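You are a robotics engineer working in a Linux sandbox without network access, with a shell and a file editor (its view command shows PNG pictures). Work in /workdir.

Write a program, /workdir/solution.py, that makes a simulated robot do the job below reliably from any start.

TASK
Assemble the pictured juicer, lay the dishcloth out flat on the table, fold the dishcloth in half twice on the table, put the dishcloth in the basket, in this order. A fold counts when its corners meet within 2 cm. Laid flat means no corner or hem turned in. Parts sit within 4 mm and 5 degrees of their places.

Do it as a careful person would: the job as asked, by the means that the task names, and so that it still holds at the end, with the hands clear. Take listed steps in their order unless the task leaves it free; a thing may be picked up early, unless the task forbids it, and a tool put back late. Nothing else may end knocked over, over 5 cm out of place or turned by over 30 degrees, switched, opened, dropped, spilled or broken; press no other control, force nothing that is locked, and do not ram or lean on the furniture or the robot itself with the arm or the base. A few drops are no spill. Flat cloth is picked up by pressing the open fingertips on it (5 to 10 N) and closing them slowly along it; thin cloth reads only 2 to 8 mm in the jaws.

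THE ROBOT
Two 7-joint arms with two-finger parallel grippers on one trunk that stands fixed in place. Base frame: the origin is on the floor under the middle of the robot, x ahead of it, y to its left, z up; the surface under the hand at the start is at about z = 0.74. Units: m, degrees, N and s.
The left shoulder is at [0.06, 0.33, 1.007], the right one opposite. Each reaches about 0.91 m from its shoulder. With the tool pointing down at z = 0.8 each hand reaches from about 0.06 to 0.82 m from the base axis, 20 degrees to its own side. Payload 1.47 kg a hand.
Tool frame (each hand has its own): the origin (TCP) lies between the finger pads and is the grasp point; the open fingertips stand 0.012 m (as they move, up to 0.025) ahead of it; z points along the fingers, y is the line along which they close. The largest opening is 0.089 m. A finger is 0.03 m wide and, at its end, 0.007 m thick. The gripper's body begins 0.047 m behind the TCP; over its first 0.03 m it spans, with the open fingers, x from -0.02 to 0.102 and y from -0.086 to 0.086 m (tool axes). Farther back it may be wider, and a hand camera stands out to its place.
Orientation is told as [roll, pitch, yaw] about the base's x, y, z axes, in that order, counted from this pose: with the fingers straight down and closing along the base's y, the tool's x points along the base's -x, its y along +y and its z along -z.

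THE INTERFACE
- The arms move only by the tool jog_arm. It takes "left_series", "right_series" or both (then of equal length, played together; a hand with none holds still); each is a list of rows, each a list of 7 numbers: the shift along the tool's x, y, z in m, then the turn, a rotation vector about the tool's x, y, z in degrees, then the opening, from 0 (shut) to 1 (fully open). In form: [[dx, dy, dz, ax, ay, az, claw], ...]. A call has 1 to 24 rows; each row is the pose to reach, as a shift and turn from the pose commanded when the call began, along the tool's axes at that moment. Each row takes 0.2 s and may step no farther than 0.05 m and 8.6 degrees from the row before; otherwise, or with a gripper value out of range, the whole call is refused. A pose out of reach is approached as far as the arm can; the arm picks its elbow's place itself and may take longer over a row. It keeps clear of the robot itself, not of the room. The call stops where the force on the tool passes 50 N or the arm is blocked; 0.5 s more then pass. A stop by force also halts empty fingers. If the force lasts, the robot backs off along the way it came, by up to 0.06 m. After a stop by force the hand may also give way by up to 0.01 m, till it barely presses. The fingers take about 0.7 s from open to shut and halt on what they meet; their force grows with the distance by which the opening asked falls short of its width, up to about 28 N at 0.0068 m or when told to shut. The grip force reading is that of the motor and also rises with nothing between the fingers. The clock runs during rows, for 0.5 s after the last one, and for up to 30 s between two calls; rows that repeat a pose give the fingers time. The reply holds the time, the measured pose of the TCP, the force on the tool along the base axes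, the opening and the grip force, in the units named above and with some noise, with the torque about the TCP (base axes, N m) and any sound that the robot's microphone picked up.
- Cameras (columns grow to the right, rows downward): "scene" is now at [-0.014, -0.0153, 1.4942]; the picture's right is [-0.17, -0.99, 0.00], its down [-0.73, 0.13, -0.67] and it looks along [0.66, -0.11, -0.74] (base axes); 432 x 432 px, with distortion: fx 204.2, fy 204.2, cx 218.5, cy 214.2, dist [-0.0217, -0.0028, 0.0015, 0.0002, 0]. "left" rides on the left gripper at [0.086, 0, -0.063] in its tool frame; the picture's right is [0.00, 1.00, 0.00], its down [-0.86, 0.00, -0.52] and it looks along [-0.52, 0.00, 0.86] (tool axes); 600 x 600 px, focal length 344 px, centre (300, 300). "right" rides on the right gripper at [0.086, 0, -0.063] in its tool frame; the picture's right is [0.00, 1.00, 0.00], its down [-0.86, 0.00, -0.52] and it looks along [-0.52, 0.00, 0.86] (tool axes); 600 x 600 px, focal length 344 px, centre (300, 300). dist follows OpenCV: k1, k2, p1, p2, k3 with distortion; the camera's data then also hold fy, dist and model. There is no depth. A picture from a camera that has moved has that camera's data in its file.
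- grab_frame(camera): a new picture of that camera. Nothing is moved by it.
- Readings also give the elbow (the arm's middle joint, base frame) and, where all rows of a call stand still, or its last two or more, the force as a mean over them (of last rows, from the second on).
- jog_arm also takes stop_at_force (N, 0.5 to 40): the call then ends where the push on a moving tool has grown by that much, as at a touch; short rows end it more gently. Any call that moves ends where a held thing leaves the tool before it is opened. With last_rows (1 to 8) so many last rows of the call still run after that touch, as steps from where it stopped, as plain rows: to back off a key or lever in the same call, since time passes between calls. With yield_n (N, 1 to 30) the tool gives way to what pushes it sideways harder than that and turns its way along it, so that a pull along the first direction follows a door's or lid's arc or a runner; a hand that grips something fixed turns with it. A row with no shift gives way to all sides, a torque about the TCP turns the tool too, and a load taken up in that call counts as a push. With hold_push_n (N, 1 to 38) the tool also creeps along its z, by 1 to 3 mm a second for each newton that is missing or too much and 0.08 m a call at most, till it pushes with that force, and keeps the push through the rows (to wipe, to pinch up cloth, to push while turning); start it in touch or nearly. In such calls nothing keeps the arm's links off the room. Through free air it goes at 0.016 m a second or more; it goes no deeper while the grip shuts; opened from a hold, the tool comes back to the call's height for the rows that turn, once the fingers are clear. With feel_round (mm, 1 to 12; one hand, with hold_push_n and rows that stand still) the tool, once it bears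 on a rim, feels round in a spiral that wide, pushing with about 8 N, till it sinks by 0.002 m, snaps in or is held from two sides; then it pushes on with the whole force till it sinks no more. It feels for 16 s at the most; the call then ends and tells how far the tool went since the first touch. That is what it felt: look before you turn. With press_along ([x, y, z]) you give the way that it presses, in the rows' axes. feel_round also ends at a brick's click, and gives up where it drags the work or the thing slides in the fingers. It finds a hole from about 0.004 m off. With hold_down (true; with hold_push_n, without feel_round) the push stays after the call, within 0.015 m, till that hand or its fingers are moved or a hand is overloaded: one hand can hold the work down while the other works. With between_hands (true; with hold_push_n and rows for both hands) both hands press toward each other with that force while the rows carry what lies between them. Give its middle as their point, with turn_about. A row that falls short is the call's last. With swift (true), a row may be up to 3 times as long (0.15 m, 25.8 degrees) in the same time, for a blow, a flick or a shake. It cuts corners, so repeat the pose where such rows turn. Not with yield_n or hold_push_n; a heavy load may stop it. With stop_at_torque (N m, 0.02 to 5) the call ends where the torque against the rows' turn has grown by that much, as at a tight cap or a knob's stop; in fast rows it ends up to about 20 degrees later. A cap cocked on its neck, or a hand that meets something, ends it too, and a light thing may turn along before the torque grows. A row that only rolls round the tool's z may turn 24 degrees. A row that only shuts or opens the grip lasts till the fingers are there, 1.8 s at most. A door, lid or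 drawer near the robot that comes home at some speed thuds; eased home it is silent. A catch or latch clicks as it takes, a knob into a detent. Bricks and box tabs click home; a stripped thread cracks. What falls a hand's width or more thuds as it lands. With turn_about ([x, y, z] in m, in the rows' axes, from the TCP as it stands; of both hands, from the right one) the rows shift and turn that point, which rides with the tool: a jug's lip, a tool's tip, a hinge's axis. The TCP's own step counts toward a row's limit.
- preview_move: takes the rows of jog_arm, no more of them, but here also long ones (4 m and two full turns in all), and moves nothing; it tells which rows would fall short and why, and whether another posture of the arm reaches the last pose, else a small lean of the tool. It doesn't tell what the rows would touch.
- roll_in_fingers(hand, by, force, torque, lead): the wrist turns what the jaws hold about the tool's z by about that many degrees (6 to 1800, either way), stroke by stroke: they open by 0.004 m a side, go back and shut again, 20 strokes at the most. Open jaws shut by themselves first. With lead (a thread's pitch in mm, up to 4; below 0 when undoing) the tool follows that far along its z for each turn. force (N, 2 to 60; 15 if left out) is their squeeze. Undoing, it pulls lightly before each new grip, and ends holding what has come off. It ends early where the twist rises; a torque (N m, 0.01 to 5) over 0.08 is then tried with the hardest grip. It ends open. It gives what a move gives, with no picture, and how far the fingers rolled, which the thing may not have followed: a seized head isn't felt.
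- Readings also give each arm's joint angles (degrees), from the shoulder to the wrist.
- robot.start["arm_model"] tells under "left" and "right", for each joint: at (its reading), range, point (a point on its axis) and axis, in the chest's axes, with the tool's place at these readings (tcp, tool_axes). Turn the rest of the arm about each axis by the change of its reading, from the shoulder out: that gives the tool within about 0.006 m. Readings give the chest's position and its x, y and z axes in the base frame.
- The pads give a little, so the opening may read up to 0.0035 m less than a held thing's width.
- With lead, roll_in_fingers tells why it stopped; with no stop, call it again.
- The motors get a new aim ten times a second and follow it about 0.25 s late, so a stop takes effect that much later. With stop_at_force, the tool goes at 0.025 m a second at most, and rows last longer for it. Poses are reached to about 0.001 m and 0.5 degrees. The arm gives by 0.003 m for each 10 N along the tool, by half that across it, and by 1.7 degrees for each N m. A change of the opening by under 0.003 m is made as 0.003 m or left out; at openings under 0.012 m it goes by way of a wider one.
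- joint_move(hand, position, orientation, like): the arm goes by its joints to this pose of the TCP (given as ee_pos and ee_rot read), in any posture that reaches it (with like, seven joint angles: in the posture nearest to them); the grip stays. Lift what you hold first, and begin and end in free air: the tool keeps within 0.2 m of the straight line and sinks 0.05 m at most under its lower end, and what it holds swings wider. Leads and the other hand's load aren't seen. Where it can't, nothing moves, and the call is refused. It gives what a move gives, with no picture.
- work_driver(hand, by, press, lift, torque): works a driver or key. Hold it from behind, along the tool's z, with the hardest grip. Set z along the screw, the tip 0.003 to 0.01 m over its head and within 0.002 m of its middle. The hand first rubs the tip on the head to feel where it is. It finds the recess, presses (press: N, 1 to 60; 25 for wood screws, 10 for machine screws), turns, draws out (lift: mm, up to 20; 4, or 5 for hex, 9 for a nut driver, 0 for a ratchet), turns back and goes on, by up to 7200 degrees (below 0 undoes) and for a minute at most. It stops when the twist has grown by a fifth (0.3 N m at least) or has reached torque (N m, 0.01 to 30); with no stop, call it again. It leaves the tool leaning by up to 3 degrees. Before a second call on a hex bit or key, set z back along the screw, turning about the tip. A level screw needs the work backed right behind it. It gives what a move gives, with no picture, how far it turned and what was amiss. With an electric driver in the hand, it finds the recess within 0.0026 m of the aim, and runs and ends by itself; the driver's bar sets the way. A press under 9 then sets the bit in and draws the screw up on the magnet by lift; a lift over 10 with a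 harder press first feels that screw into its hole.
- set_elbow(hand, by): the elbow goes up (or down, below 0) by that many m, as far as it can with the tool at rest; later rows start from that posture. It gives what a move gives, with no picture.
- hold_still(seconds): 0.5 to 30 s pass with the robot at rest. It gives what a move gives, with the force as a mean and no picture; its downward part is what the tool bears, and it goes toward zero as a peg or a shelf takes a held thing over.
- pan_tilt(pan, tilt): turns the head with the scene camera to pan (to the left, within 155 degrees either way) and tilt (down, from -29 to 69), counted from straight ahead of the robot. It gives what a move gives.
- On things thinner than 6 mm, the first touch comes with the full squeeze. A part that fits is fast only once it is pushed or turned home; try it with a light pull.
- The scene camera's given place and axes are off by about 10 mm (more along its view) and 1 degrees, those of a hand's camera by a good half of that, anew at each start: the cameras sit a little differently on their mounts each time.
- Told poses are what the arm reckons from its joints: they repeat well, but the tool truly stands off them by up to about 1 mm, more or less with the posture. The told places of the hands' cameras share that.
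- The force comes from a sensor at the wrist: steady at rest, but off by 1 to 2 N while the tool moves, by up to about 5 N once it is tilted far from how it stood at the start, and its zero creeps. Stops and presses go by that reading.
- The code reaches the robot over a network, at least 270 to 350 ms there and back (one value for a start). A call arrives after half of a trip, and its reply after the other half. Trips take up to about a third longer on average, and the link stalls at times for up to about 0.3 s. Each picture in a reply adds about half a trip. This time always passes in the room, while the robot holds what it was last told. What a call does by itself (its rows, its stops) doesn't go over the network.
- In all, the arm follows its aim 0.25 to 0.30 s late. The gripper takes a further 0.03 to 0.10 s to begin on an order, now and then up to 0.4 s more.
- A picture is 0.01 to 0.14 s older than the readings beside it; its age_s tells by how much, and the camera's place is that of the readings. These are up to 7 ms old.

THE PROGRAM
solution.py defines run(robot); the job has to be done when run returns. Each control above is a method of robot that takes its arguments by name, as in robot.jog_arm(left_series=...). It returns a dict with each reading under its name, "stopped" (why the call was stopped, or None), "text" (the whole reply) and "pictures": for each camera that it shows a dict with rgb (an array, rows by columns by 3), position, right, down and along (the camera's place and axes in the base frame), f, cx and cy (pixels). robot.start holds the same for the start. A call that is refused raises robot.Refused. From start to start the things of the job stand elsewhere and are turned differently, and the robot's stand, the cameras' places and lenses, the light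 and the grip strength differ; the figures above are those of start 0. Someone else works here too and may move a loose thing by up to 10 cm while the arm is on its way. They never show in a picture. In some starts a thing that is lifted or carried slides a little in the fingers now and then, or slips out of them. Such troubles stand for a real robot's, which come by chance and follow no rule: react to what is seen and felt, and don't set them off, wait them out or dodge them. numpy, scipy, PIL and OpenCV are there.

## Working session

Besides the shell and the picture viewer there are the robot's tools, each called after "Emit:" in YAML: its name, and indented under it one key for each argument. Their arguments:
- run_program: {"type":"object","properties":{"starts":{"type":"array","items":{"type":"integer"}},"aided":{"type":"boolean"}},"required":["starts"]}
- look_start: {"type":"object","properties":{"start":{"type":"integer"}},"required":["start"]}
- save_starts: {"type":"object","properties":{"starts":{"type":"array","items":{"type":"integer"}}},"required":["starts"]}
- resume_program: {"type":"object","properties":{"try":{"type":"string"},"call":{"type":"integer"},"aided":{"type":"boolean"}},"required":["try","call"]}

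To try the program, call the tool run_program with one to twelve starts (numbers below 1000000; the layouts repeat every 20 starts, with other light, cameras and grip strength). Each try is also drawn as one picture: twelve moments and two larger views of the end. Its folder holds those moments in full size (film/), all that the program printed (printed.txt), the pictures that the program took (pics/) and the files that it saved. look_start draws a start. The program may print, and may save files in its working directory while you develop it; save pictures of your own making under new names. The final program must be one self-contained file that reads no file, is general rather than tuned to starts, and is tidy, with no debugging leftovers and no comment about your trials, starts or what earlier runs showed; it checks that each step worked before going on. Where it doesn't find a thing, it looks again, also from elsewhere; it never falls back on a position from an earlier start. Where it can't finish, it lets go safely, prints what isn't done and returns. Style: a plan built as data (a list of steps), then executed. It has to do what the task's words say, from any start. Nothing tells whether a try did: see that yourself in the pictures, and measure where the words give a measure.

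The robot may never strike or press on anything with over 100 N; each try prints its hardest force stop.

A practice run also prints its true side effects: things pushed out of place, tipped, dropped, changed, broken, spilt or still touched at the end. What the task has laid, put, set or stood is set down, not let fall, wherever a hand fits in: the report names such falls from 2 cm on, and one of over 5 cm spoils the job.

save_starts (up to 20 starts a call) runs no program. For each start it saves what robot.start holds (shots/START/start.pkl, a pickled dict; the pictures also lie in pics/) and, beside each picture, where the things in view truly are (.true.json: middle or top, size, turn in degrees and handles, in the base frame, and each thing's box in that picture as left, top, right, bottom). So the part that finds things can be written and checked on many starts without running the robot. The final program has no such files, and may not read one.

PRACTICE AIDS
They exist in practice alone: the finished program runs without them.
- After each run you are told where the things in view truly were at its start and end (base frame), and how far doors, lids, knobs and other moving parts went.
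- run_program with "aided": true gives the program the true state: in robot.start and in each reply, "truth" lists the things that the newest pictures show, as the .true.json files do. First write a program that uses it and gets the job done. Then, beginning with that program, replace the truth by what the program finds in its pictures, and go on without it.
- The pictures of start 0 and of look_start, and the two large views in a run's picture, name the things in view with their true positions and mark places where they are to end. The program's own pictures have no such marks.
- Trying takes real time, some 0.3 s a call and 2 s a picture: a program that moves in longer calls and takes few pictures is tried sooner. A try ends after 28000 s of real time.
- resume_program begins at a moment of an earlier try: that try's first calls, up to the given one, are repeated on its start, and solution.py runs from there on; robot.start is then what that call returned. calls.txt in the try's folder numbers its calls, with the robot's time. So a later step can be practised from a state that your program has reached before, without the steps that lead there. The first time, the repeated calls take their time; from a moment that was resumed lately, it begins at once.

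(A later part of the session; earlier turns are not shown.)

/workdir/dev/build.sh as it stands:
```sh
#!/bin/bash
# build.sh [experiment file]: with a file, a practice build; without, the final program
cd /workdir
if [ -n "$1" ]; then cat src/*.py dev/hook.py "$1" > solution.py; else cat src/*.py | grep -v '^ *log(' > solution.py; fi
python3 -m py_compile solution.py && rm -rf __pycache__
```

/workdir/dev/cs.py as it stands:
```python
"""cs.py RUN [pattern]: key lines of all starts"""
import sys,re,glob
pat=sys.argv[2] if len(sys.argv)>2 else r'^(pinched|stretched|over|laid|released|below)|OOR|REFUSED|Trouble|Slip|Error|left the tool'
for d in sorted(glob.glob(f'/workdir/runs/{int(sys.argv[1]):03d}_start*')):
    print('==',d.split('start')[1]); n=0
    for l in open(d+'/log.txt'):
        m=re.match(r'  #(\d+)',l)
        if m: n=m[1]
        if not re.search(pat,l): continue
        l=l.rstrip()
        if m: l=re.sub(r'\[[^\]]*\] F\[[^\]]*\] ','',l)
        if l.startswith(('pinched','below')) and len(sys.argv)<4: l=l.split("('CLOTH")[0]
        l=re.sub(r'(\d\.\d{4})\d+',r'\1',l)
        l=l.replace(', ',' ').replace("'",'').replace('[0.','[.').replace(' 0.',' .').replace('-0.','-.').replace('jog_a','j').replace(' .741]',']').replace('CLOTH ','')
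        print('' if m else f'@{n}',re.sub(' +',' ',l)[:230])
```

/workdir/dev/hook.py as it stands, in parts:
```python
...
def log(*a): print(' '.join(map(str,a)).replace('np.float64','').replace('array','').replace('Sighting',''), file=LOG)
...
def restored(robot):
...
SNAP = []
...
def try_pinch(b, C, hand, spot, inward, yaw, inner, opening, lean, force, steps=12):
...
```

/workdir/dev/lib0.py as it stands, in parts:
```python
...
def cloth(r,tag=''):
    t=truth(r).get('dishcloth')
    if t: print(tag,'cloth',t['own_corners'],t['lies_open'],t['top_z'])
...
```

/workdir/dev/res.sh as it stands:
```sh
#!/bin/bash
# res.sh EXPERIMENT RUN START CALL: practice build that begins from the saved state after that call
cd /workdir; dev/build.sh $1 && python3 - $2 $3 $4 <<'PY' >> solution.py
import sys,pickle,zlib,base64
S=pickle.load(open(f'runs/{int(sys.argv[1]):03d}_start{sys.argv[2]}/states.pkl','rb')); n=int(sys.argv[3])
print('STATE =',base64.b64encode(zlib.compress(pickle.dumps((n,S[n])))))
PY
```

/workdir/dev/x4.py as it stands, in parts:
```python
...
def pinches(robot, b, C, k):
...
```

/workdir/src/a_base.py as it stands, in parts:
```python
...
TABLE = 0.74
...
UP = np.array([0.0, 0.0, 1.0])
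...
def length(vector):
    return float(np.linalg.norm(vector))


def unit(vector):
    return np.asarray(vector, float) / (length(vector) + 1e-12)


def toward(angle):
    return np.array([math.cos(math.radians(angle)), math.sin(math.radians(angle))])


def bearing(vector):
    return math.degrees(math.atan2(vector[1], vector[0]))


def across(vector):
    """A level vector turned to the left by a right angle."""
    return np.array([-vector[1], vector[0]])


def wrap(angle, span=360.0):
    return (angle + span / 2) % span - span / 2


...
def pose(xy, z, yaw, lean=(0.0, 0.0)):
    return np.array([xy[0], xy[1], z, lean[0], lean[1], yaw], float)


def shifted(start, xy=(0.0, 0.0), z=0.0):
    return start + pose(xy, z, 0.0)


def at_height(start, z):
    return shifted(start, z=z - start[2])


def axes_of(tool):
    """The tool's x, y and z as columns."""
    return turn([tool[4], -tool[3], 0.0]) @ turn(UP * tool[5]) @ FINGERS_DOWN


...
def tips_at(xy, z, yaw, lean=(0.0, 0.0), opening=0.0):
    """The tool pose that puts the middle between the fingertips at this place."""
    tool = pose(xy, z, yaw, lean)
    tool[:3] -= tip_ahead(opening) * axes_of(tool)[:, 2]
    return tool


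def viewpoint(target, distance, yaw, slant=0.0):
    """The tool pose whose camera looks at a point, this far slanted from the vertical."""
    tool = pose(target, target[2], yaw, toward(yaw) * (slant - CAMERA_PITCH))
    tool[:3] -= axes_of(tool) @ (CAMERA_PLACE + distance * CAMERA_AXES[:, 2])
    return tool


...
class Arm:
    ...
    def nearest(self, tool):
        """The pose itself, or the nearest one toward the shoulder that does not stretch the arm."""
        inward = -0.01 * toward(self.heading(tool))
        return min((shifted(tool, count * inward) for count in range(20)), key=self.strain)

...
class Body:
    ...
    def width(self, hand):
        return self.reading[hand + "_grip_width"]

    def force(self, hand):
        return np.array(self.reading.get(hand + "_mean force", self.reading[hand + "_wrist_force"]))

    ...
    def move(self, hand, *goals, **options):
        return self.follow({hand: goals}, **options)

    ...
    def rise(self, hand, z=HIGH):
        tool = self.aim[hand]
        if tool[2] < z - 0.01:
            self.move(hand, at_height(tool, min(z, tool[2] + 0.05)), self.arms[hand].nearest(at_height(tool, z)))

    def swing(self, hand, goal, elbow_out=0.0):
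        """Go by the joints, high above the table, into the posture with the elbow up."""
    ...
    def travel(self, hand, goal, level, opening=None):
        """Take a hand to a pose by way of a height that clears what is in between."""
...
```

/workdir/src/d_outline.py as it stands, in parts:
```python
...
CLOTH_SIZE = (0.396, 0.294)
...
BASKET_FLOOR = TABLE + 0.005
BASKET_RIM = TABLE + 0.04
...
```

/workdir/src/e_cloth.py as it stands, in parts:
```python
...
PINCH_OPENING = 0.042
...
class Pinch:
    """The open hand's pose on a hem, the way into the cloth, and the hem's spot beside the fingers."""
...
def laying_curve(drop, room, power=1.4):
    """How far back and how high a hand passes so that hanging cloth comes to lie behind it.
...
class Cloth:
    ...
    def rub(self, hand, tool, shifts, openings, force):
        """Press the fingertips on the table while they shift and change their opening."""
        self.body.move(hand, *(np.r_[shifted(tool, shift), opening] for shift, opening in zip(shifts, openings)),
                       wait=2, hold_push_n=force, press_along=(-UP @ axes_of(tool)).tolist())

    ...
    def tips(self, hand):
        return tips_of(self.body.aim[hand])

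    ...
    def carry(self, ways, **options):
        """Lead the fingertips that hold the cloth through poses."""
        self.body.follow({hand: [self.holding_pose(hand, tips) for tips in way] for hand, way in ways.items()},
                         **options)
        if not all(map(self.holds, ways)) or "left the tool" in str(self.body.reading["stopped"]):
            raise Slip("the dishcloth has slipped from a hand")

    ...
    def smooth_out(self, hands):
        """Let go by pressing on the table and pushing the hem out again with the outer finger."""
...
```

```bash
cd /workdir && cat dev/snaps.sh dev/mont.py && cat > dev/x6.py <<'EOF'
def side_cam(b, target):
    tool = viewpoint(np.r_[target], 0.5, -60, 60)
    b.swing('left', b.arms['left'].nearest(tool))
def experiment(robot):
    b, J, C = restored(robot); SNAP.extend(['right', 'scene']); robot.grab_frame(camera='right')
    o = C.outline; h = 'right'; arm = b.arms[h]
    yaw = 90 + wrap(bearing(o.lengthwise) - 90, 180)      # closing across the short dimension
    OP = 0.06
    tool = tips_at(o.centre, TABLE + 0.008, yaw, (0, 0), OP)
    b.travel(h, shifted(tool, z=0.06), 0.97, OP)
    b.move(h, shifted(tool, z=0.012), step=0.02)
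    shares = np.r_[np.zeros(7), np.linspace(0, 1, 14)]
    C.rub(h, b.aim[h], np.zeros((len(shares), 2)), OP * (1 - shares), 9)
    log('pinched', b.width(h), SPY.cloth()); SPY.snap()
    start = C.tips(h); byaw = 90 + wrap(C.basket.yaw - 90, 180)
    C.carry({h: [at_height(start, TABLE + 0.16)]}, step=0.015, wait=3); SPY.snap(); log('up', SPY.cloth())
    end = pose(C.basket.centre, BASKET_FLOOR + 0.012, byaw)
    C.carry({h: [at_height(end, TABLE + 0.16)]}, step=0.02, wait=3); SPY.snap(); log('over', SPY.cloth())
    C.carry({h: [end]}, step=0.01); SPY.snap(); log('down', SPY.cloth())
    shares = np.r_[np.zeros(4), np.linspace(0, 1, 14)]
    C.rub(h, b.aim[h], np.zeros((len(shares), 2)), 0.07 * shares, 4)
    b.move(h, shifted(b.aim[h], z=0.1)); SPY.snap(); log('end', SPY.cloth())
    b.rise(h); SPY.snap(); log('end', SPY.cloth(), C.basket)
EOF
dev/res.sh dev/x6.py 28 21 115
```

```text
#!/bin/bash
# snaps.sh RUN START N: key lines, the last look and the N right-camera pictures before it
cd /workdir; python3 dev/looks.py $1 $2 -1; python3 dev/cs.py $1 '^(pinched|over|opened|released|RES|SLIP)|OOR|REFUSED|Trouble|Slip|Error|left the tool' x | cut -c1-200
python3 - $1 $2 $3 <<'PY'
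import cv2,glob,numpy as np,sys
F=sorted(glob.glob(f'runs/{int(sys.argv[1]):03d}_start{sys.argv[2]}/pics/*_right.png')); n=int(sys.argv[3])
ims=[cv2.resize(cv2.imread(f)[220:520,150:450],(230,230)) for f in F[-2-n:-2]]+[cv2.resize(cv2.imread('v/m.png'),(230,230),interpolation=cv2.INTER_AREA)]
cv2.imwrite('v/m.png',np.hstack(ims))
PY
import sys,glob,cv2,numpy as np,os,re
def mont(fs,out,cols=4,size=450,flip=True):
    ims=[]
    for f in fs:
        im=cv2.imread(f)
        if flip and re.search(r'\d+_(left|right)\.png',f): im=np.ascontiguousarray(im[::-1,::-1])
        h,w=im.shape[:2]; k=size/max(h,w)
        im=cv2.resize(im,(int(w*k),int(h*k)),interpolation=cv2.INTER_AREA if k<1 else cv2.INTER_CUBIC)
        o=np.zeros((size,size,3),np.uint8); o[:im.shape[0],:im.shape[1]]=im
        cv2.putText(o,os.path.basename(f)[:-4],(4,16),0,0.5,(255,255,255),1,cv2.LINE_AA)
        ims.append(o)
    cols=min(cols,len(ims))
    while len(ims)%cols: ims.append(ims[0]*0)
    cv2.imwrite(out,np.vstack([np.hstack(ims[i:i+cols]) for i in range(0,len(ims),cols)]))
def last(k=1): return sorted(glob.glob('/workdir/runs/*'),key=lambda s:int(os.path.basename(s).split('_')[0]))[-k]
if __name__=='__main__':
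    a=sys.argv[1:]
    d=last() if a[0]=='last' else glob.glob('/workdir/runs/%03d_*'%int(a[0]))[0]
    fs=sorted(glob.glob(d+'/'+a[1]))
    fs=[f for f in fs if not os.path.basename(f).startswith('000_')]
    if len(a)>4: fs=eval('fs['+a[4]+']')
    mont(fs,'/workdir/v/m.png',int(a[2]),int(a[3])); print(d,len(fs))
```

Emit:
resume_program:
  try: "runs/028_start21"
  call: 115
  aided: true

```text
start 21: the program ran to its end; ended at 303 s after 23 calls; force stops 0; side effects: none; picture: runs/029_start21/film.png
truly, at the start (base frame, m): juicer stand middle [0.459, 0.149, 0.754], turned 21.0 degrees; juice cup middle [0.63, 0.479, 0.781], turned 11.0 degrees; pip strainer middle [0.454, 0.47, 0.757], turned -89.0 degrees; pulp sieve middle [0.651, 0.135, 0.753], turned 15.0 degrees; lemon cone middle [0.52, 0.352, 0.771], turned -89.0 degrees; dust dome middle [0.638, 0.334, 0.778], turned -89.0 degrees; lime cone middle [0.461, 0.302, 0.761], turned -89.0 degrees; dome grip middle [0.425, 0.365, 0.755], turned -89.0 degrees; dishcloth middle [0.515, -0.263, 0.755], its own corners [[0.676, -0.249, 0.741], [0.618, -0.372, 0.741], [0.367, -0.291, 0.741], [0.464, -0.093, 0.741]], 44% lying open; table top [0.735, 0.315, 0.74], turned 90.0 degrees; linen tray top [0.839, -0.284, 0.745], turned -103.0 degrees; draining tray middle [0.544, 0.404, 0.746], turned -89.0 degrees
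truly, at the end (base frame, m): juicer stand middle [0.459, 0.149, 0.754], turned 21.0 degrees; juice cup middle [0.63, 0.479, 0.781], turned 11.0 degrees; pip strainer middle [0.454, 0.47, 0.757], turned -89.0 degrees; pulp sieve middle [0.651, 0.135, 0.753], turned 15.0 degrees; lemon cone middle [0.52, 0.352, 0.771], turned -89.0 degrees; dust dome middle [0.638, 0.334, 0.778], turned -89.0 degrees; lime cone middle [0.461, 0.302, 0.761], turned -89.0 degrees; dome grip middle [0.425, 0.365, 0.755], turned -89.0 degrees; dishcloth middle [0.782, -0.273, 0.758], its own corners [[0.792, -0.344, 0.746], [0.657, -0.223, 0.744], [0.654, -0.226, 0.741], [0.766, -0.347, 0.746]], 28% lying open; table top [0.735, 0.315, 0.74], turned 90.0 degrees; linen tray top [0.839, -0.284, 0.745], turned -103.0 degrees; basket middle [0.839, -0.284, 0.76], turned -103.0 degrees
```

```bash
cd /workdir && cat > dev/two.py <<'EOF'
# two.py RUN START [slice]: crops of right-camera and scene pictures, in two rows
import sys,glob,cv2,numpy as np
d=f'runs/{int(sys.argv[1]):03d}_start{sys.argv[2]}/pics/'
sl=sys.argv[3] if len(sys.argv)>3 else ':'
R=eval("sorted(f for f in glob.glob(d+'*_right.png') if '000_' not in f)["+sl+"]")
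rows=[np.hstack([cv2.resize(cv2.imread(f)[100:560,70:530],(230,230),interpolation=cv2.INTER_AREA) for f in R])]
cv2.imwrite('v/m.png',np.vstack(rows))
EOF
python3 dev/two.py 29 21; grep -v '^  #' runs/029_start21/log.txt | cut -c1-200; grep -o 'w0\.[0-9]*' runs/029_start21/log.txt | tr '\n' ' '
```

```text
pinched 0.006 ('CLOTH', [[0.351, -0.503, 0.741], [0.35, -0.487, 0.742], [0.351, -0.492, 0.741], [0.353, -0.503, 0.748]], 0.25, 0.767)
up ('CLOTH', [[0.403, -0.495, 0.824], [0.349, -0.491, 0.747], [0.35, -0.496, 0.741], [0.394, -0.502, 0.837]], 0.18, 0.917)
over ('CLOTH', [[0.812, -0.345, 0.813], [0.656, -0.226, 0.743], [0.653, -0.229, 0.741], [0.801, -0.349, 0.822]], 0.26, 0.92)
down ('CLOTH', [[0.8, -0.339, 0.746], [0.656, -0.226, 0.742], [0.653, -0.229, 0.741], [0.778, -0.335, 0.746]], 0.3, 0.789)
end ('CLOTH', [[0.792, -0.344, 0.746], [0.657, -0.223, 0.744], [0.654, -0.226, 0.741], [0.766, -0.347, 0.746]], 0.28, 0.789)
end ('CLOTH', [[0.792, -0.344, 0.746], [0.657, -0.223, 0.744], [0.654, -0.226, 0.741], [0.766, -0.347, 0.746]], 0.28, 0.789) Basket(centre=([ 0.836, -0.286]), yaw=-102)
wall 182 sim 301.6
w0.0601 w0.0601 w0.006 w0.0047 w0.0044 w0.0044 w0.0044 w0.0705 w0.0699 w0.0699 
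```

View /workdir/v/m.png

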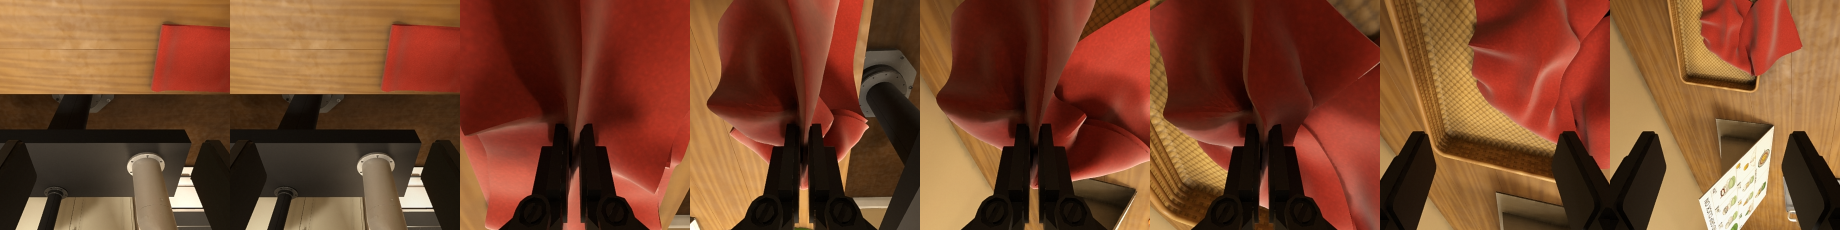

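```bash
cd /workdir && cat > dev/x6.py <<'EOF'
def experiment(robot):
    b, J, C = restored(robot); SNAP.extend(['right'])
    o = C.outline; h = 'right'; arm = b.arms[h]
    nl, nr, fr, fl = (c.place for c in o.quad)
    SH, OP, INNER, LEAN = 0.42, 0.06, 0.052, 9
    spot, other = nr + SH * (fr - nr), nl + SH * (fl - nl); inward = unit(other - spot)
    b.travel(h, tips_at(spot, TABLE + 0.07, 180), 0.97, OP)
    try_pinch(b, C, h, spot, inward, 180, INNER, OP, LEAN, 9, 16)
    log('pinched', b.width(h), SPY.cloth()); SPY.snap()
    place = spot + INNER * inward
    way, drop = toward(C.basket.yaw), length(other - place)
    side = across(way) * (across(inward) @ (place - o.centre)) * -1
    end = C.basket.centre + way * (drop - CLOTH_SIZE[0] / 4) + side
    start, yaw = C.tips(h), bearing(way) + 270
    lifting = [pose(start[:2] + back * inward, start[2] + up, start[5]) for back, up in laying_curve(drop, drop - 0.03)[::-1]]
    laying = [pose(end - back * way, BASKET_FLOOR + 0.012 + up, yaw) for back, up in laying_curve(drop, drop + 0.02)]
    high = BASKET_RIM + drop + 0.03
    C.carry({h: [*lifting, at_height(lifting[-1], high)]}, step=0.02, wait=2); SPY.snap(); log('up', b.width(h), SPY.cloth())
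    C.carry({h: [at_height(laying[0], high)]}, step=0.02, wait=3); SPY.snap(); log('over', b.width(h), SPY.cloth())
    C.carry({h: laying[:9]}, step=0.02); SPY.snap(); log('half', b.width(h), SPY.cloth())
    C.carry({h: laying[9:]}, step=0.02); SPY.snap(); log('down', b.width(h), SPY.cloth())
    C.smooth_out([h]); SPY.snap()
    b.rise(h); b.swing(h, arm.nearest(viewpoint(np.r_[C.basket.centre, TABLE], 0.35, 0, 25))); SPY.snap(); log('end', SPY.cloth(), C.basket)
EOF
dev/res.sh dev/x6.py 28 21 115
```

```text
(no output)
```

Emit:
resume_program:
  try: "runs/028_start21"
  call: 115
  aided: true

```text
start 21: the program ran to its end; ended at 301 s after 20 calls; force stops 0; side effects: none; picture: runs/030_start21/film.png
truly, at the start (base frame, m): juicer stand middle [0.459, 0.149, 0.754], turned 21.0 degrees; juice cup middle [0.63, 0.479, 0.781], turned 11.0 degrees; pip strainer middle [0.454, 0.47, 0.757], turned -89.0 degrees; pulp sieve middle [0.651, 0.135, 0.753], turned 15.0 degrees; lemon cone middle [0.52, 0.352, 0.771], turned -89.0 degrees; dust dome middle [0.638, 0.334, 0.778], turned -89.0 degrees; lime cone middle [0.461, 0.302, 0.761], turned -89.0 degrees; dome grip middle [0.425, 0.365, 0.755], turned -89.0 degrees; dishcloth middle [0.515, -0.263, 0.755], its own corners [[0.676, -0.249, 0.741], [0.618, -0.372, 0.741], [0.367, -0.291, 0.741], [0.464, -0.093, 0.741]], 44% lying open; table top [0.735, 0.315, 0.74], turned 90.0 degrees; linen tray top [0.839, -0.284, 0.745], turned -103.0 degrees; draining tray middle [0.544, 0.404, 0.746], turned -89.0 degrees
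truly, at the end (base frame, m): juicer stand middle [0.459, 0.149, 0.754], turned 21.0 degrees; juice cup middle [0.63, 0.479, 0.781], turned 11.0 degrees; pip strainer middle [0.454, 0.47, 0.757], turned -89.0 degrees; pulp sieve middle [0.651, 0.135, 0.753], turned 15.0 degrees; lemon cone middle [0.52, 0.352, 0.771], turned -89.0 degrees; dust dome middle [0.638, 0.334, 0.778], turned -89.0 degrees; lime cone middle [0.461, 0.302, 0.761], turned -89.0 degrees; dome grip middle [0.425, 0.365, 0.755], turned -89.0 degrees; dishcloth middle [0.811, -0.252, 0.76], its own corners [[0.746, -0.353, 0.746], [0.761, -0.33, 0.746], [0.71, -0.184, 0.745], [0.747, -0.354, 0.753]], 28% lying open; table top [0.735, 0.315, 0.74], turned 90.0 degrees; linen tray top [0.839, -0.284, 0.745], turned -103.0 degrees; basket middle [0.839, -0.284, 0.76], turned -103.0 degrees
<run_path>.Trouble: the right hand cannot reach a pose
```

```bash
cd /workdir && python3 dev/two.py 30 21; grep -v '^  #' runs/030_start21/log.txt | cut -c1-200; grep -o 'w0\.[0-9]*' runs/030_start21/log.txt | tr '\n' ' '
```

```text
pinched 0.0036 ('CLOTH', [[0.362, -0.489, 0.773], [0.352, -0.47, 0.76], [0.346, -0.479, 0.745], [0.357, -0.482, 0.788]], 0.25, 0.788)
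up 0.0036 ('CLOTH', [[0.382, -0.372, 0.985], [0.361, -0.358, 0.966], [0.336, -0.481, 0.75], [0.359, -0.346, 1.0]], 0.12, 1.0)
over 0.0036 ('CLOTH', [[0.802, -0.187, 0.965], [0.796, -0.162, 0.948], [0.702, -0.133, 0.741], [0.784, -0.173, 0.972]], 0.17, 1.002)
half 0.0036 ('CLOTH', [[0.779, -0.282, 0.851], [0.775, -0.262, 0.834], [0.703, -0.146, 0.741], [0.767, -0.268, 0.86]], 0.22, 0.873)
down 0.0036 ('CLOTH', [[0.767, -0.353, 0.774], [0.762, -0.33, 0.761], [0.698, -0.179, 0.755], [0.759, -0.341, 0.79]], 0.25, 0.792)
opened ('CLOTH', [[0.75, -0.356, 0.751], [0.758, -0.329, 0.746], [0.709, -0.184, 0.745], [0.748, -0.354, 0.754]], 0.27, 0.792)
released ('CLOTH', [[0.746, -0.353, 0.746], [0.761, -0.33, 0.746], [0.71, -0.184, 0.745], [0.747, -0.354, 0.753]], 0.28, 0.792)
Traceback (most recent call last):
  File "solution.py", line 1523, in run
    try: experiment(SPY)
         ~~~~~~~~~~^^^^^
  File "solution.py", line 1618, in experiment
    b.rise(h); b.swing(h, arm.nearest(viewpoint(np.r_[C.basket.centre, TABLE], 0.35, 0, 25))); SPY.snap(); log('end', SPY.cloth(), C.basket)
               ~~~~~~~^^^^^^^^^^^^^^^^^^^^^^^^^^^^^^^^^^^^^^^^^^^^^^^^^^^^^^^^^^^^^^^^^^^^^^^
  File "solution.py", line 465, in swing
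    raise Trouble(f"the {hand} hand cannot reach a pose")
<run_path>.Trouble: the right hand cannot reach a pose

wall 153 sim 300.7
w0.0603 w0.0603 w0.0044 w0.0039 w0.0036 w0.0036 w0.0036 w0.0036 w0.0036 w0.0036 w0.0036 w0.0424 w0.0421 w0.0421 
```

View /workdir/v/m.png

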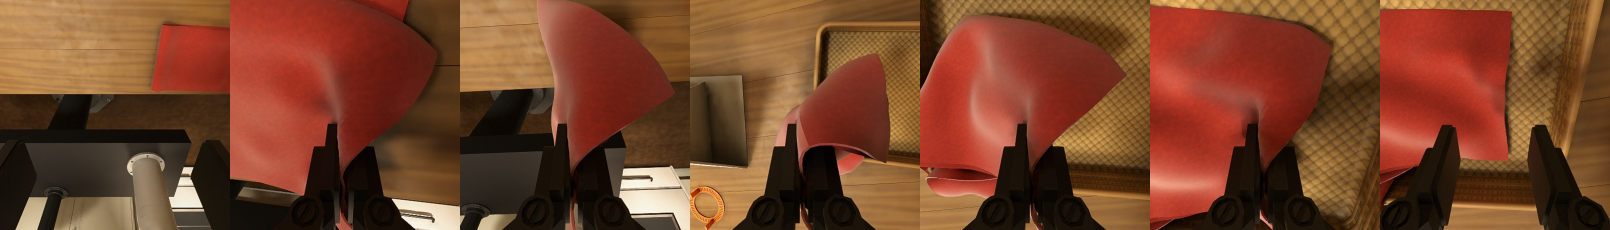

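```bash
cd /workdir && grep hold_push runs/029_start21/log.txt runs/030_start21/log.txt runs/028_start21/log.txt runs/027_start21/log.txt | cut -c1-170; cat > dev/x6.py <<'EOF'
def press_z(b, C, xy, op=0.04):
    h = 'right'; tool = tips_at(xy, TABLE, 180, (0, 0), op)
    b.move(h, np.r_[shifted(tool, z=0.04), op], shifted(tool, z=0.014), step=0.02, wait=1)
    out = []
    for f in (2, 5, 9):
        C.rub(h, b.aim[h], np.zeros((10, 2)), np.full(10, op), f); out.append((round((b.tool(h)[2] - tool[2]) * 1000, 1), round(b.force(h)[2], 1)))
    b.move(h, shifted(tool, z=0.04)); log('PRESS', xy, out)
def experiment(robot):
    b, J, C = restored(robot); SNAP.extend(['right'])
    o = C.outline; h = 'right'; arm = b.arms[h]
    nl, nr, fr, fl = (c.place for c in o.quad)
    SH, OP, INNER, T = 0.42, 0.07, 0.065, 0.009
    spot, other = nr + SH * (fr - nr), nl + SH * (fl - nl); inward = unit(other - spot)
    b.travel(h, tips_at(spot, TABLE + 0.07, 180), 0.97, OP)
    press_z(b, C, spot - 0.05 * inward); press_z(b, C, spot + 0.07 * inward)
    yaw = 180 + wrap(bearing(across(inward)) - 180, 180); place = spot + INNER * inward
    def at(op):
        lean = math.degrees(math.asin(T / max(op, 0.028)))
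        return np.r_[tips_at(place - op / 2 * toward(lean)[0] * inward, TABLE + op / 2 * toward(lean)[1], yaw, lean * inward, op), op]
    b.move(h, np.r_[shifted(at(OP)[:6], z=0.04), OP], shifted(at(OP)[:6], z=0.008), step=0.02, wait=1)
    ops = OP * (1 - np.r_[np.zeros(6), np.linspace(0, 1, 16)])
    b.move(h, *(at(op) + [0, 0, 0.008, 0, 0, 0, 0] for op in ops), wait=2, hold_push_n=9, press_along=(-UP @ axes_of(b.aim[h])).tolist())
    SPY.snap()
    b.move(h, np.r_[tips_at(place, TABLE + 0.014, yaw, 0 * inward), 0], wait=1)
    C.pinches[h] = Pinch(tips_at(spot + (INNER - PINCH_OPENING / 2) * inward, TABLE, yaw, (0, 0), PINCH_OPENING), inward, spot)
    log('pinched', b.width(h), SPY.cloth()); SPY.snap()
    way, drop = toward(C.basket.yaw), length(other - place)
    side = across(way) * (across(inward) @ (place - o.centre))
    end = C.basket.centre + way * (drop - CLOTH_SIZE[0] / 4) + side
    start, yaw = C.tips(h), bearing(way) + 270
    lifting = [pose(start[:2] + back * inward, start[2] + up, start[5]) for back, up in laying_curve(drop, drop - 0.03)[::-1]]
    laying = [pose(end - back * way, BASKET_FLOOR + 0.012 + up, yaw) for back, up in laying_curve(drop, drop)]
    high = BASKET_RIM + drop + 0.04
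    C.carry({h: [*lifting, at_height(lifting[-1], high)]}, step=0.02, wait=2); SPY.snap(); log('up', b.width(h), SPY.cloth())
    C.carry({h: [at_height(laying[0], high)]}, step=0.02, wait=3); SPY.snap(); log('over', b.width(h), SPY.cloth())
    C.carry({h: laying[:9]}, step=0.02); SPY.snap(); log('half', b.width(h), SPY.cloth())
    C.carry({h: laying[9:]}, step=0.02); SPY.snap(); log('down', b.width(h), SPY.cloth())
    C.smooth_out([h]); SPY.snap()
    b.rise(h); b.swing(h, arm.nearest(viewpoint(np.r_[C.basket.centre, TABLE], 0.35, 180, -15))); SPY.snap(); log('end', SPY.cloth(), C.basket)
EOF
dev/res.sh dev/x6.py 28 21 115
```

```text
runs/029_start21/log.txt:  #119 273.4 jog_a 23 {'hold_push_n': 9} r [0.4232, -0.4195, 0.7678] [-0.6, 0.3, 88.0] F[-0.1, 0.2, 8.49] w0.006   
runs/029_start21/log.txt:  #132 296.3 jog_a 20 {'hold_push_n': 4} r [0.8293, -0.2867, 0.7747] [-14.3, -3.7, 78.4] F[0.41, -0.1, 2.94] w0.0705   
runs/030_start21/log.txt:  #118 266.6 jog_a 24 {'hold_push_n': 9} r [0.4063, -0.4711, 0.7677] [-8.7, 0.4, 176.8] F[0.9, -1.8, 8.0] w0.0044   
runs/030_start21/log.txt:  #119 267.6 jog_a 1 {'hold_push_n': 9} r [0.404, -0.4703, 0.7697] [-8.8, 0.1, 176.9] F[0.6, -0.1, 0.8] w0.0039   
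runs/030_start21/log.txt:  #132 295.1 jog_a 17 {'hold_push_n': 4} r [0.8056, -0.3523, 0.7713] [-2.3, 8.7, 167.9] F[0.7, 0.7, 3.4] w0.0424   
runs/028_start21/log.txt:  #102 229.9 jog_a 21 {'hold_push_n': 8} r [0.4299, -0.1383, 0.7655] [6.8, 0.4, 178.4] F[0.21, 2.22, 7.42] w0.0065   
runs/028_start21/log.txt:  #118 264.5 jog_a 21 {'hold_push_n': 8} r [0.4226, -0.3508, 0.7662] [9.2, 0.1, 176.9] F[0.0, 3.49, 7.69] w0.0127   
runs/028_start21/log.txt:  #126 288.1 jog_a 17 {'hold_push_n': 4} r [0.8444, -0.2019, 0.7753] [-6.1, 16.9, 167.3] F[0.2, -1.1, 4.0] w0.0424   
runs/027_start21/log.txt:  #102 230.4 jog_a 23 {'hold_push_n': 7} r [0.4015, -0.1372, 0.7658] [5.9, 0.0, 178.1] F[-0.55, 1.9, 6.97] w0.0057   
runs/027_start21/log.txt:  #107 239.2 jog_a 20 {'hold_push_n': 5} r [0.4007, -0.1203, 0.7654] [0.4, 0.2, 178.2] F[0.29, -1.53, 5.1] w0.0416   
runs/027_start21/log.txt:  #110 247.8 jog_a 23 {'hold_push_n': 10} r [0.4089, -0.1389, 0.7653] [8.7, 0.2, 177.0] F[-0.33, 4.6, 10.27] w0.006   
runs/027_start21/log.txt:  #115 256.8 jog_a 20 {'hold_push_n': 5} r [0.4065, -0.1313, 0.7651] [0.4, 0.1, 176.7] F[0.29, -1.33, 4.88] w0.0421   
runs/027_start21/log.txt:  #118 265.0 jog_a 23 {'hold_push_n': 10} r [0.4052, -0.1645, 0.766] [5.1, 0.2, 177.5] F[0.34, 2.62, 9.75] w0.0083   
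runs/027_start21/log.txt:  #123 274.4 jog_a 20 {'hold_push_n': 5} r [0.4019, -0.1437, 0.7628] [0.0, 0.0, 177.3] F[-0.53, -1.35, 4.49] w0.0585   
runs/027_start21/log.txt:  #126 282.6 jog_a 23 {'hold_push_n': 14} r [0.4026, -0.1701, 0.7658] [6.4, 0.5, 178.1] F[-0.03, 4.68, 13.5] w0.0088   
runs/027_start21/log.txt:  #131 291.4 jog_a 20 {'hold_push_n': 5} r [0.3968, -0.1528, 0.7624] [0.4, 0.0, 177.7] F[-0.47, -1.27, 4.54] w0.0588   
runs/027_start21/log.txt:  #135 304.0 jog_a 23 {'hold_push_n': 10} r [0.3936, -0.4395, 0.7695] [0.3, 0.5, 179.1] F[0.5, -2.93, 11.07] w0.0081   
runs/027_start21/log.txt:  #140 313.2 jog_a 20 {'hold_push_n': 5} r [0.3848, -0.4676, 0.7624] [-0.3, -0.3, 179.2] F[-0.39, 0.64, 3.88] w0.0624   
runs/027_start21/log.txt:  #143 321.9 jog_a 23 {'hold_push_n': 10} r [0.3885, -0.4109, 0.771] [-7.7, 0.4, 178.0] F[0.23, -3.04, 11.22] w0.0073   
runs/027_start21/log.txt:  #148 330.6 jog_a 20 {'hold_push_n': 5} r [0.3822, -0.4279, 0.7654] [-0.3, 0.1, 178.4] F[-0.17, 0.78, 4.56] w0.0491   
runs/027_start21/log.txt:  #151 340.1 jog_a 23 {'hold_push_n': 10} r [0.3913, -0.3481, 0.7694] [0.3, 0.2, 177.8] F[-0.27, -2.76, 9.54] w0.0068   
runs/027_start21/log.txt:  #156 349.5 jog_a 20 {'hold_push_n': 5} r [0.3839, -0.3844, 0.7605] [0.0, 0.0, 178.5] F[-0.48, 0.26, 3.28] w0.0744   
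runs/027_start21/log.txt:  #159 358.2 jog_a 23 {'hold_push_n': 10} r [0.3938, -0.3904, 0.7659] [-4.1, 0.3, 179.3] F[-0.06, -2.76, 9.63] w0.006   
runs/027_start21/log.txt:  #164 366.9 jog_a 20 {'hold_push_n': 5} r [0.3914, -0.4247, 0.7581] [-0.8, -0.1, 179.4] F[-0.54, 0.9, 3.98] w0.0749   
```

Emit:
resume_program:
  try: "runs/028_start21"
  call: 115
  aided: true

```text
start 21: the program ran to its end; ended at 329 s after 31 calls; force stops 0; side effects: none; picture: runs/031_start21/film.png
truly, at the start (base frame, m): juicer stand middle [0.459, 0.149, 0.754], turned 21.0 degrees; juice cup middle [0.63, 0.479, 0.781], turned 11.0 degrees; pip strainer middle [0.454, 0.47, 0.757], turned -89.0 degrees; pulp sieve middle [0.651, 0.135, 0.753], turned 15.0 degrees; lemon cone middle [0.52, 0.352, 0.771], turned -89.0 degrees; dust dome middle [0.638, 0.334, 0.778], turned -89.0 degrees; lime cone middle [0.461, 0.302, 0.761], turned -89.0 degrees; dome grip middle [0.425, 0.365, 0.755], turned -89.0 degrees; dishcloth middle [0.515, -0.263, 0.755], its own corners [[0.676, -0.249, 0.741], [0.618, -0.372, 0.741], [0.367, -0.291, 0.741], [0.464, -0.093, 0.741]], 44% lying open; table top [0.735, 0.315, 0.74], turned 90.0 degrees; linen tray top [0.839, -0.284, 0.745], turned -103.0 degrees; draining tray middle [0.544, 0.404, 0.746], turned -89.0 degrees
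truly, at the end (base frame, m): juicer stand middle [0.459, 0.149, 0.754], turned 21.0 degrees; juice cup middle [0.63, 0.479, 0.781], turned 11.0 degrees; pip strainer middle [0.454, 0.47, 0.757], turned -89.0 degrees; pulp sieve middle [0.651, 0.135, 0.753], turned 15.0 degrees; lemon cone middle [0.52, 0.352, 0.771], turned -89.0 degrees; dust dome middle [0.638, 0.334, 0.778], turned -89.0 degrees; lime cone middle [0.461, 0.302, 0.761], turned -89.0 degrees; dome grip middle [0.425, 0.365, 0.755], turned -89.0 degrees; dishcloth middle [0.863, -0.258, 0.757], its own corners [[0.784, -0.319, 0.747], [0.789, -0.319, 0.746], [0.769, -0.162, 0.746], [0.776, -0.34, 0.746]], 26% lying open; table top [0.735, 0.315, 0.74], turned 90.0 degrees; linen tray top [0.839, -0.284, 0.745], turned -103.0 degrees; basket middle [0.839, -0.284, 0.76], turned -103.0 degrees
```

```bash
cd /workdir && python3 dev/two.py 31 21; grep -v '^  #' runs/031_start21/log.txt | cut -c1-200; grep -o 'w0\.[0-9]*' runs/031_start21/log.txt | tr '\n' ' '
```

```text
PRESS [ 0.3986 -0.5677] [((4.7), (0.1)), ((-0.8), (4.1)), ((-0.9), (8.7))]
PRESS [ 0.4048 -0.4479] [((4.5), (0.2)), ((3.2), (4.8)), ((2.8), (8.8))]
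pinched 0.0073 ('CLOTH', [[0.349, -0.466, 0.746], [0.355, -0.47, 0.748], [0.353, -0.474, 0.747], [0.358, -0.475, 0.755]], 0.24, 0.773)
up 0.0073 ('CLOTH', [[0.352, -0.361, 0.948], [0.354, -0.363, 0.956], [0.321, -0.385, 0.742], [0.363, -0.371, 0.956]], 0.12, 0.975)
over 0.0073 ('CLOTH', [[0.824, -0.19, 0.918], [0.82, -0.2, 0.929], [0.776, -0.151, 0.746], [0.827, -0.205, 0.932]], 0.12, 0.99)
half 0.0073 ('CLOTH', [[0.799, -0.27, 0.799], [0.799, -0.274, 0.805], [0.773, -0.155, 0.746], [0.806, -0.286, 0.811]], 0.2, 0.86)
down 0.0073 ('CLOTH', [[0.786, -0.318, 0.746], [0.793, -0.321, 0.746], [0.769, -0.161, 0.746], [0.787, -0.325, 0.756]], 0.24, 0.8)
opened ('CLOTH', [[0.786, -0.316, 0.746], [0.791, -0.32, 0.746], [0.769, -0.162, 0.746], [0.779, -0.339, 0.746]], 0.26, 0.801)
released ('CLOTH', [[0.784, -0.319, 0.747], [0.789, -0.319, 0.746], [0.769, -0.162, 0.746], [0.776, -0.34, 0.746]], 0.26, 0.801)
end ('CLOTH', [[0.784, -0.319, 0.747], [0.789, -0.319, 0.746], [0.769, -0.162, 0.746], [0.776, -0.34, 0.746]], 0.26, 0.801) Basket(centre=([ 0.836, -0.286]), yaw=-102)
wall 233 sim 328.7
w0.0699 w0.04 w0.04 w0.0403 w0.0408 w0.04 w0.04 w0.04 w0.0403 w0.0403 w0.04 w0.0699 w0.0104 w0.0073 w0.0073 w0.0073 w0.0073 w0.0073 w0.0073 w0.0421 w0.0421 w0.0421 w0.0421 
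```

View /workdir/v/m.png

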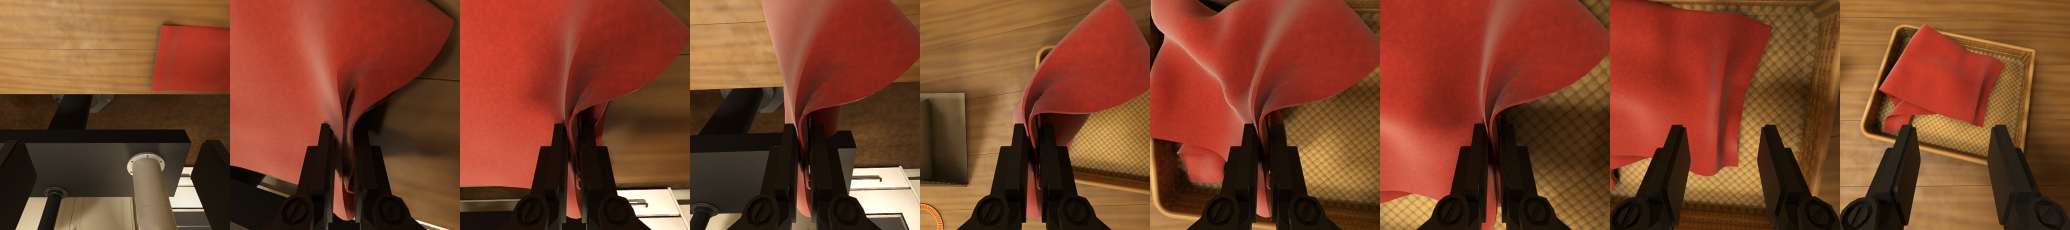

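```bash
cd /workdir && python3 - <<'EOF'
import cv2,glob,numpy as np
F=sorted(glob.glob('runs/031_start21/pics/*_right.png'))[1:4]+sorted(glob.glob('runs/030_start21/pics/*_right.png'))[1:2]
g=lambda im:(255*(im/255.)**0.6).astype(np.uint8)
cv2.imwrite('v/m.png',np.hstack([g(cv2.resize(cv2.imread(f)[220:600,180:420],(360,570),interpolation=cv2.INTER_CUBIC)) for f in F]))
EOF
sed -n '/PRESS \[ 0.40/,/^up/p' runs/031_start21/log.txt | cut -c1-170
```

```text
PRESS [ 0.4048 -0.4479] [((4.5), (0.2)), ((3.2), (4.8)), ((2.8), (8.8))]
  #127 287.4 jog_a 6  r [0.4022, -0.4899, 0.7697] [-7.5, 0.1, 177.0] F[0.0, -0.2, 0.3] w0.0699   
  #128 293.0 jog_a 24 {'hold_push_n': 9} r [0.4057, -0.4641, 0.7679] [-18.5, 0.2, 176.8] F[0.49, -2.7, 9.41] w0.0104   
  #129 pic right
  #130 295.1 jog_a 4  r [0.4027, -0.4516, 0.7788] [-0.2, -0.3, 177.4] F[0.4, -0.1, 0.1] w0.0073   
pinched 0.0073 ('CLOTH', [[0.349, -0.466, 0.746], [0.355, -0.47, 0.748], [0.353, -0.474, 0.747], [0.358, -0.475, 0.755]], 0.24, 0.773)
  #131 pic right
  #132 301.3 jog_a 24  r [0.4081, -0.3474, 0.9806] [-0.2, -0.3, 177.5] F[-0.05, -0.12, -0.03] w0.0073   
  #133 pic right
up 0.0073 ('CLOTH', [[0.352, -0.361, 0.948], [0.354, -0.363, 0.956], [0.321, -0.385, 0.742], [0.363, -0.371, 0.956]], 0.12, 0.975)
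```

View /workdir/v/m.png

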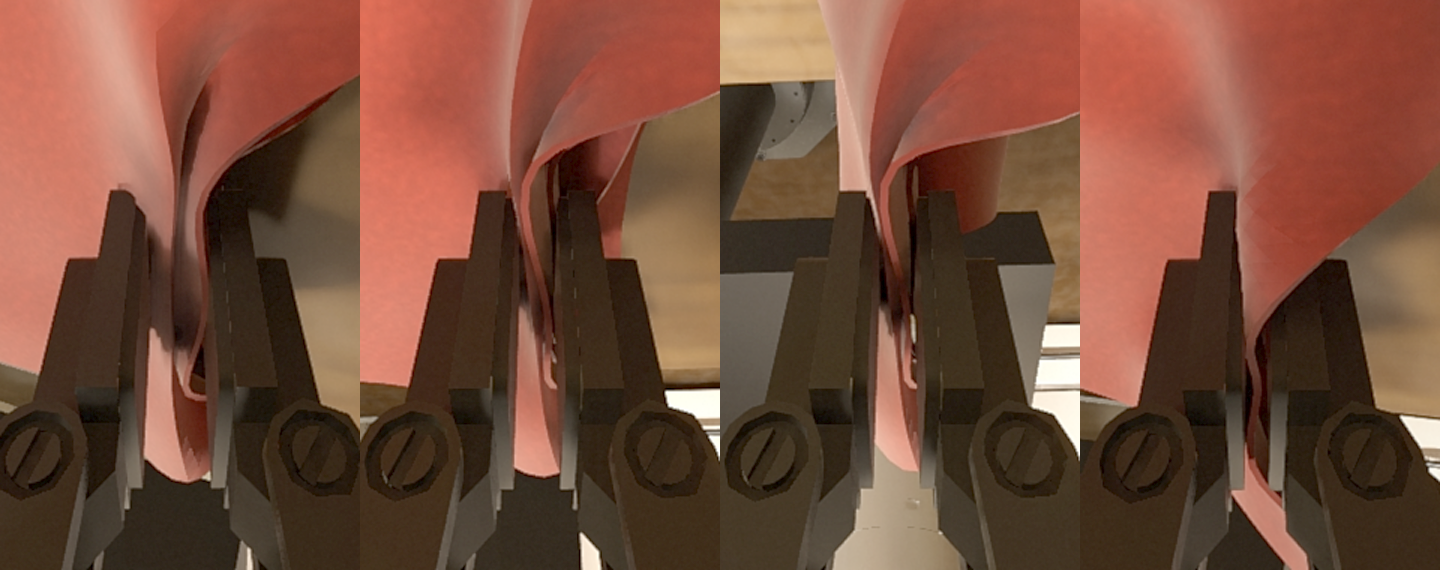

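```bash
cd /workdir && python3 - <<'EOF'
s=open('dev/x6.py').read()
s=s.replace("    press_z(b, C, spot - 0.05 * inward); press_z(b, C, spot + 0.07 * inward)\n","")
s=s.replace("lean = math.degrees(math.asin(T / max(op, 0.028)))","lean = 4.0")
s=s.replace("hold_push_n=9","hold_push_n=10")
s=s.replace("end = C.basket.centre + way * (drop - CLOTH_SIZE[0] / 4) + side","end = C.basket.centre + way * (drop - CLOTH_SIZE[0] / 4 + 0.02) + side")
open('dev/x6.py','w').write(s)
EOF
dev/res.sh dev/x6.py 28 21 115
```

```text
(no output)
```

Emit:
resume_program:
  try: "runs/028_start21"
  call: 115
  aided: true

```text
start 21: the program ran to its end; ended at 302 s after 21 calls; force stops 0; side effects: none; picture: runs/032_start21/film.png
truly, at the start (base frame, m): juicer stand middle [0.459, 0.149, 0.754], turned 21.0 degrees; juice cup middle [0.63, 0.479, 0.781], turned 11.0 degrees; pip strainer middle [0.454, 0.47, 0.757], turned -89.0 degrees; pulp sieve middle [0.651, 0.135, 0.753], turned 15.0 degrees; lemon cone middle [0.52, 0.352, 0.771], turned -89.0 degrees; dust dome middle [0.638, 0.334, 0.778], turned -89.0 degrees; lime cone middle [0.461, 0.302, 0.761], turned -89.0 degrees; dome grip middle [0.425, 0.365, 0.755], turned -89.0 degrees; dishcloth middle [0.515, -0.263, 0.755], its own corners [[0.676, -0.249, 0.741], [0.618, -0.372, 0.741], [0.367, -0.291, 0.741], [0.464, -0.093, 0.741]], 44% lying open; table top [0.735, 0.315, 0.74], turned 90.0 degrees; linen tray top [0.839, -0.284, 0.745], turned -103.0 degrees; draining tray middle [0.544, 0.404, 0.746], turned -89.0 degrees
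truly, at the end (base frame, m): juicer stand middle [0.459, 0.149, 0.754], turned 21.0 degrees; juice cup middle [0.63, 0.479, 0.781], turned 11.0 degrees; pip strainer middle [0.454, 0.47, 0.757], turned -89.0 degrees; pulp sieve middle [0.651, 0.135, 0.753], turned 15.0 degrees; lemon cone middle [0.52, 0.352, 0.771], turned -89.0 degrees; dust dome middle [0.638, 0.334, 0.778], turned -89.0 degrees; lime cone middle [0.461, 0.302, 0.761], turned -89.0 degrees; dome grip middle [0.425, 0.365, 0.755], turned -89.0 degrees; dishcloth middle [0.774, -0.29, 0.764], its own corners [[0.795, -0.278, 0.754], [0.656, -0.175, 0.749], [0.647, -0.181, 0.748], [0.757, -0.394, 0.767]], 30% lying open; table top [0.735, 0.315, 0.74], turned 90.0 degrees; linen tray top [0.839, -0.284, 0.745], turned -103.0 degrees; basket middle [0.839, -0.284, 0.76], turned -103.0 degrees
```

```bash
cd /workdir && python3 dev/two.py 32 21 1:; grep -v '^  #' runs/032_start21/log.txt | cut -c1-200; grep hold_p runs/032_start21/log.txt | cut -c1-170
```

```text
pinched 0.0117 ('CLOTH', [[0.362, -0.48, 0.761], [0.364, -0.474, 0.756], [0.359, -0.481, 0.753], [0.364, -0.48, 0.78]], 0.24, 0.783)
up 0.0117 ('CLOTH', [[0.382, -0.345, 0.787], [0.352, -0.479, 0.747], [0.356, -0.483, 0.748], [0.366, -0.373, 0.985]], 0.2, 0.985)
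over 0.0117 ('CLOTH', [[0.781, -0.212, 0.818], [0.633, -0.188, 0.75], [0.63, -0.194, 0.748], [0.81, -0.231, 0.956]], 0.24, 0.988)
half 0.0117 ('CLOTH', [[0.789, -0.217, 0.783], [0.637, -0.185, 0.749], [0.631, -0.192, 0.748], [0.794, -0.31, 0.84]], 0.27, 0.86)
down 0.0117 ('CLOTH', [[0.779, -0.235, 0.778], [0.639, -0.184, 0.749], [0.633, -0.19, 0.747], [0.786, -0.362, 0.773]], 0.28, 0.801)
opened ('CLOTH', [[0.779, -0.245, 0.774], [0.645, -0.181, 0.75], [0.638, -0.187, 0.748], [0.785, -0.382, 0.746]], 0.28, 0.803)
released ('CLOTH', [[0.785, -0.244, 0.771], [0.646, -0.18, 0.75], [0.639, -0.187, 0.748], [0.78, -0.389, 0.798]], 0.29, 0.837)
end ('CLOTH', [[0.795, -0.278, 0.754], [0.656, -0.175, 0.749], [0.647, -0.181, 0.748], [0.757, -0.394, 0.767]], 0.3, 0.805) Basket(centre=([ 0.836, -0.286]), yaw=-102)
wall 149 sim 301.9
  #118 266.7 jog_a 24 {'hold_push_n': 10} r [0.4075, -0.4568, 0.7672] [-4.1, 0.4, 176.9] F[0.24, -2.73, 9.88] w0.012   
  #131 294.0 jog_a 17 {'hold_push_n': 4} r [0.8306, -0.3633, 0.772] [-3.0, 14.7, 167.3] F[-0.4, 1.5, 3.8] w0.0429   
```

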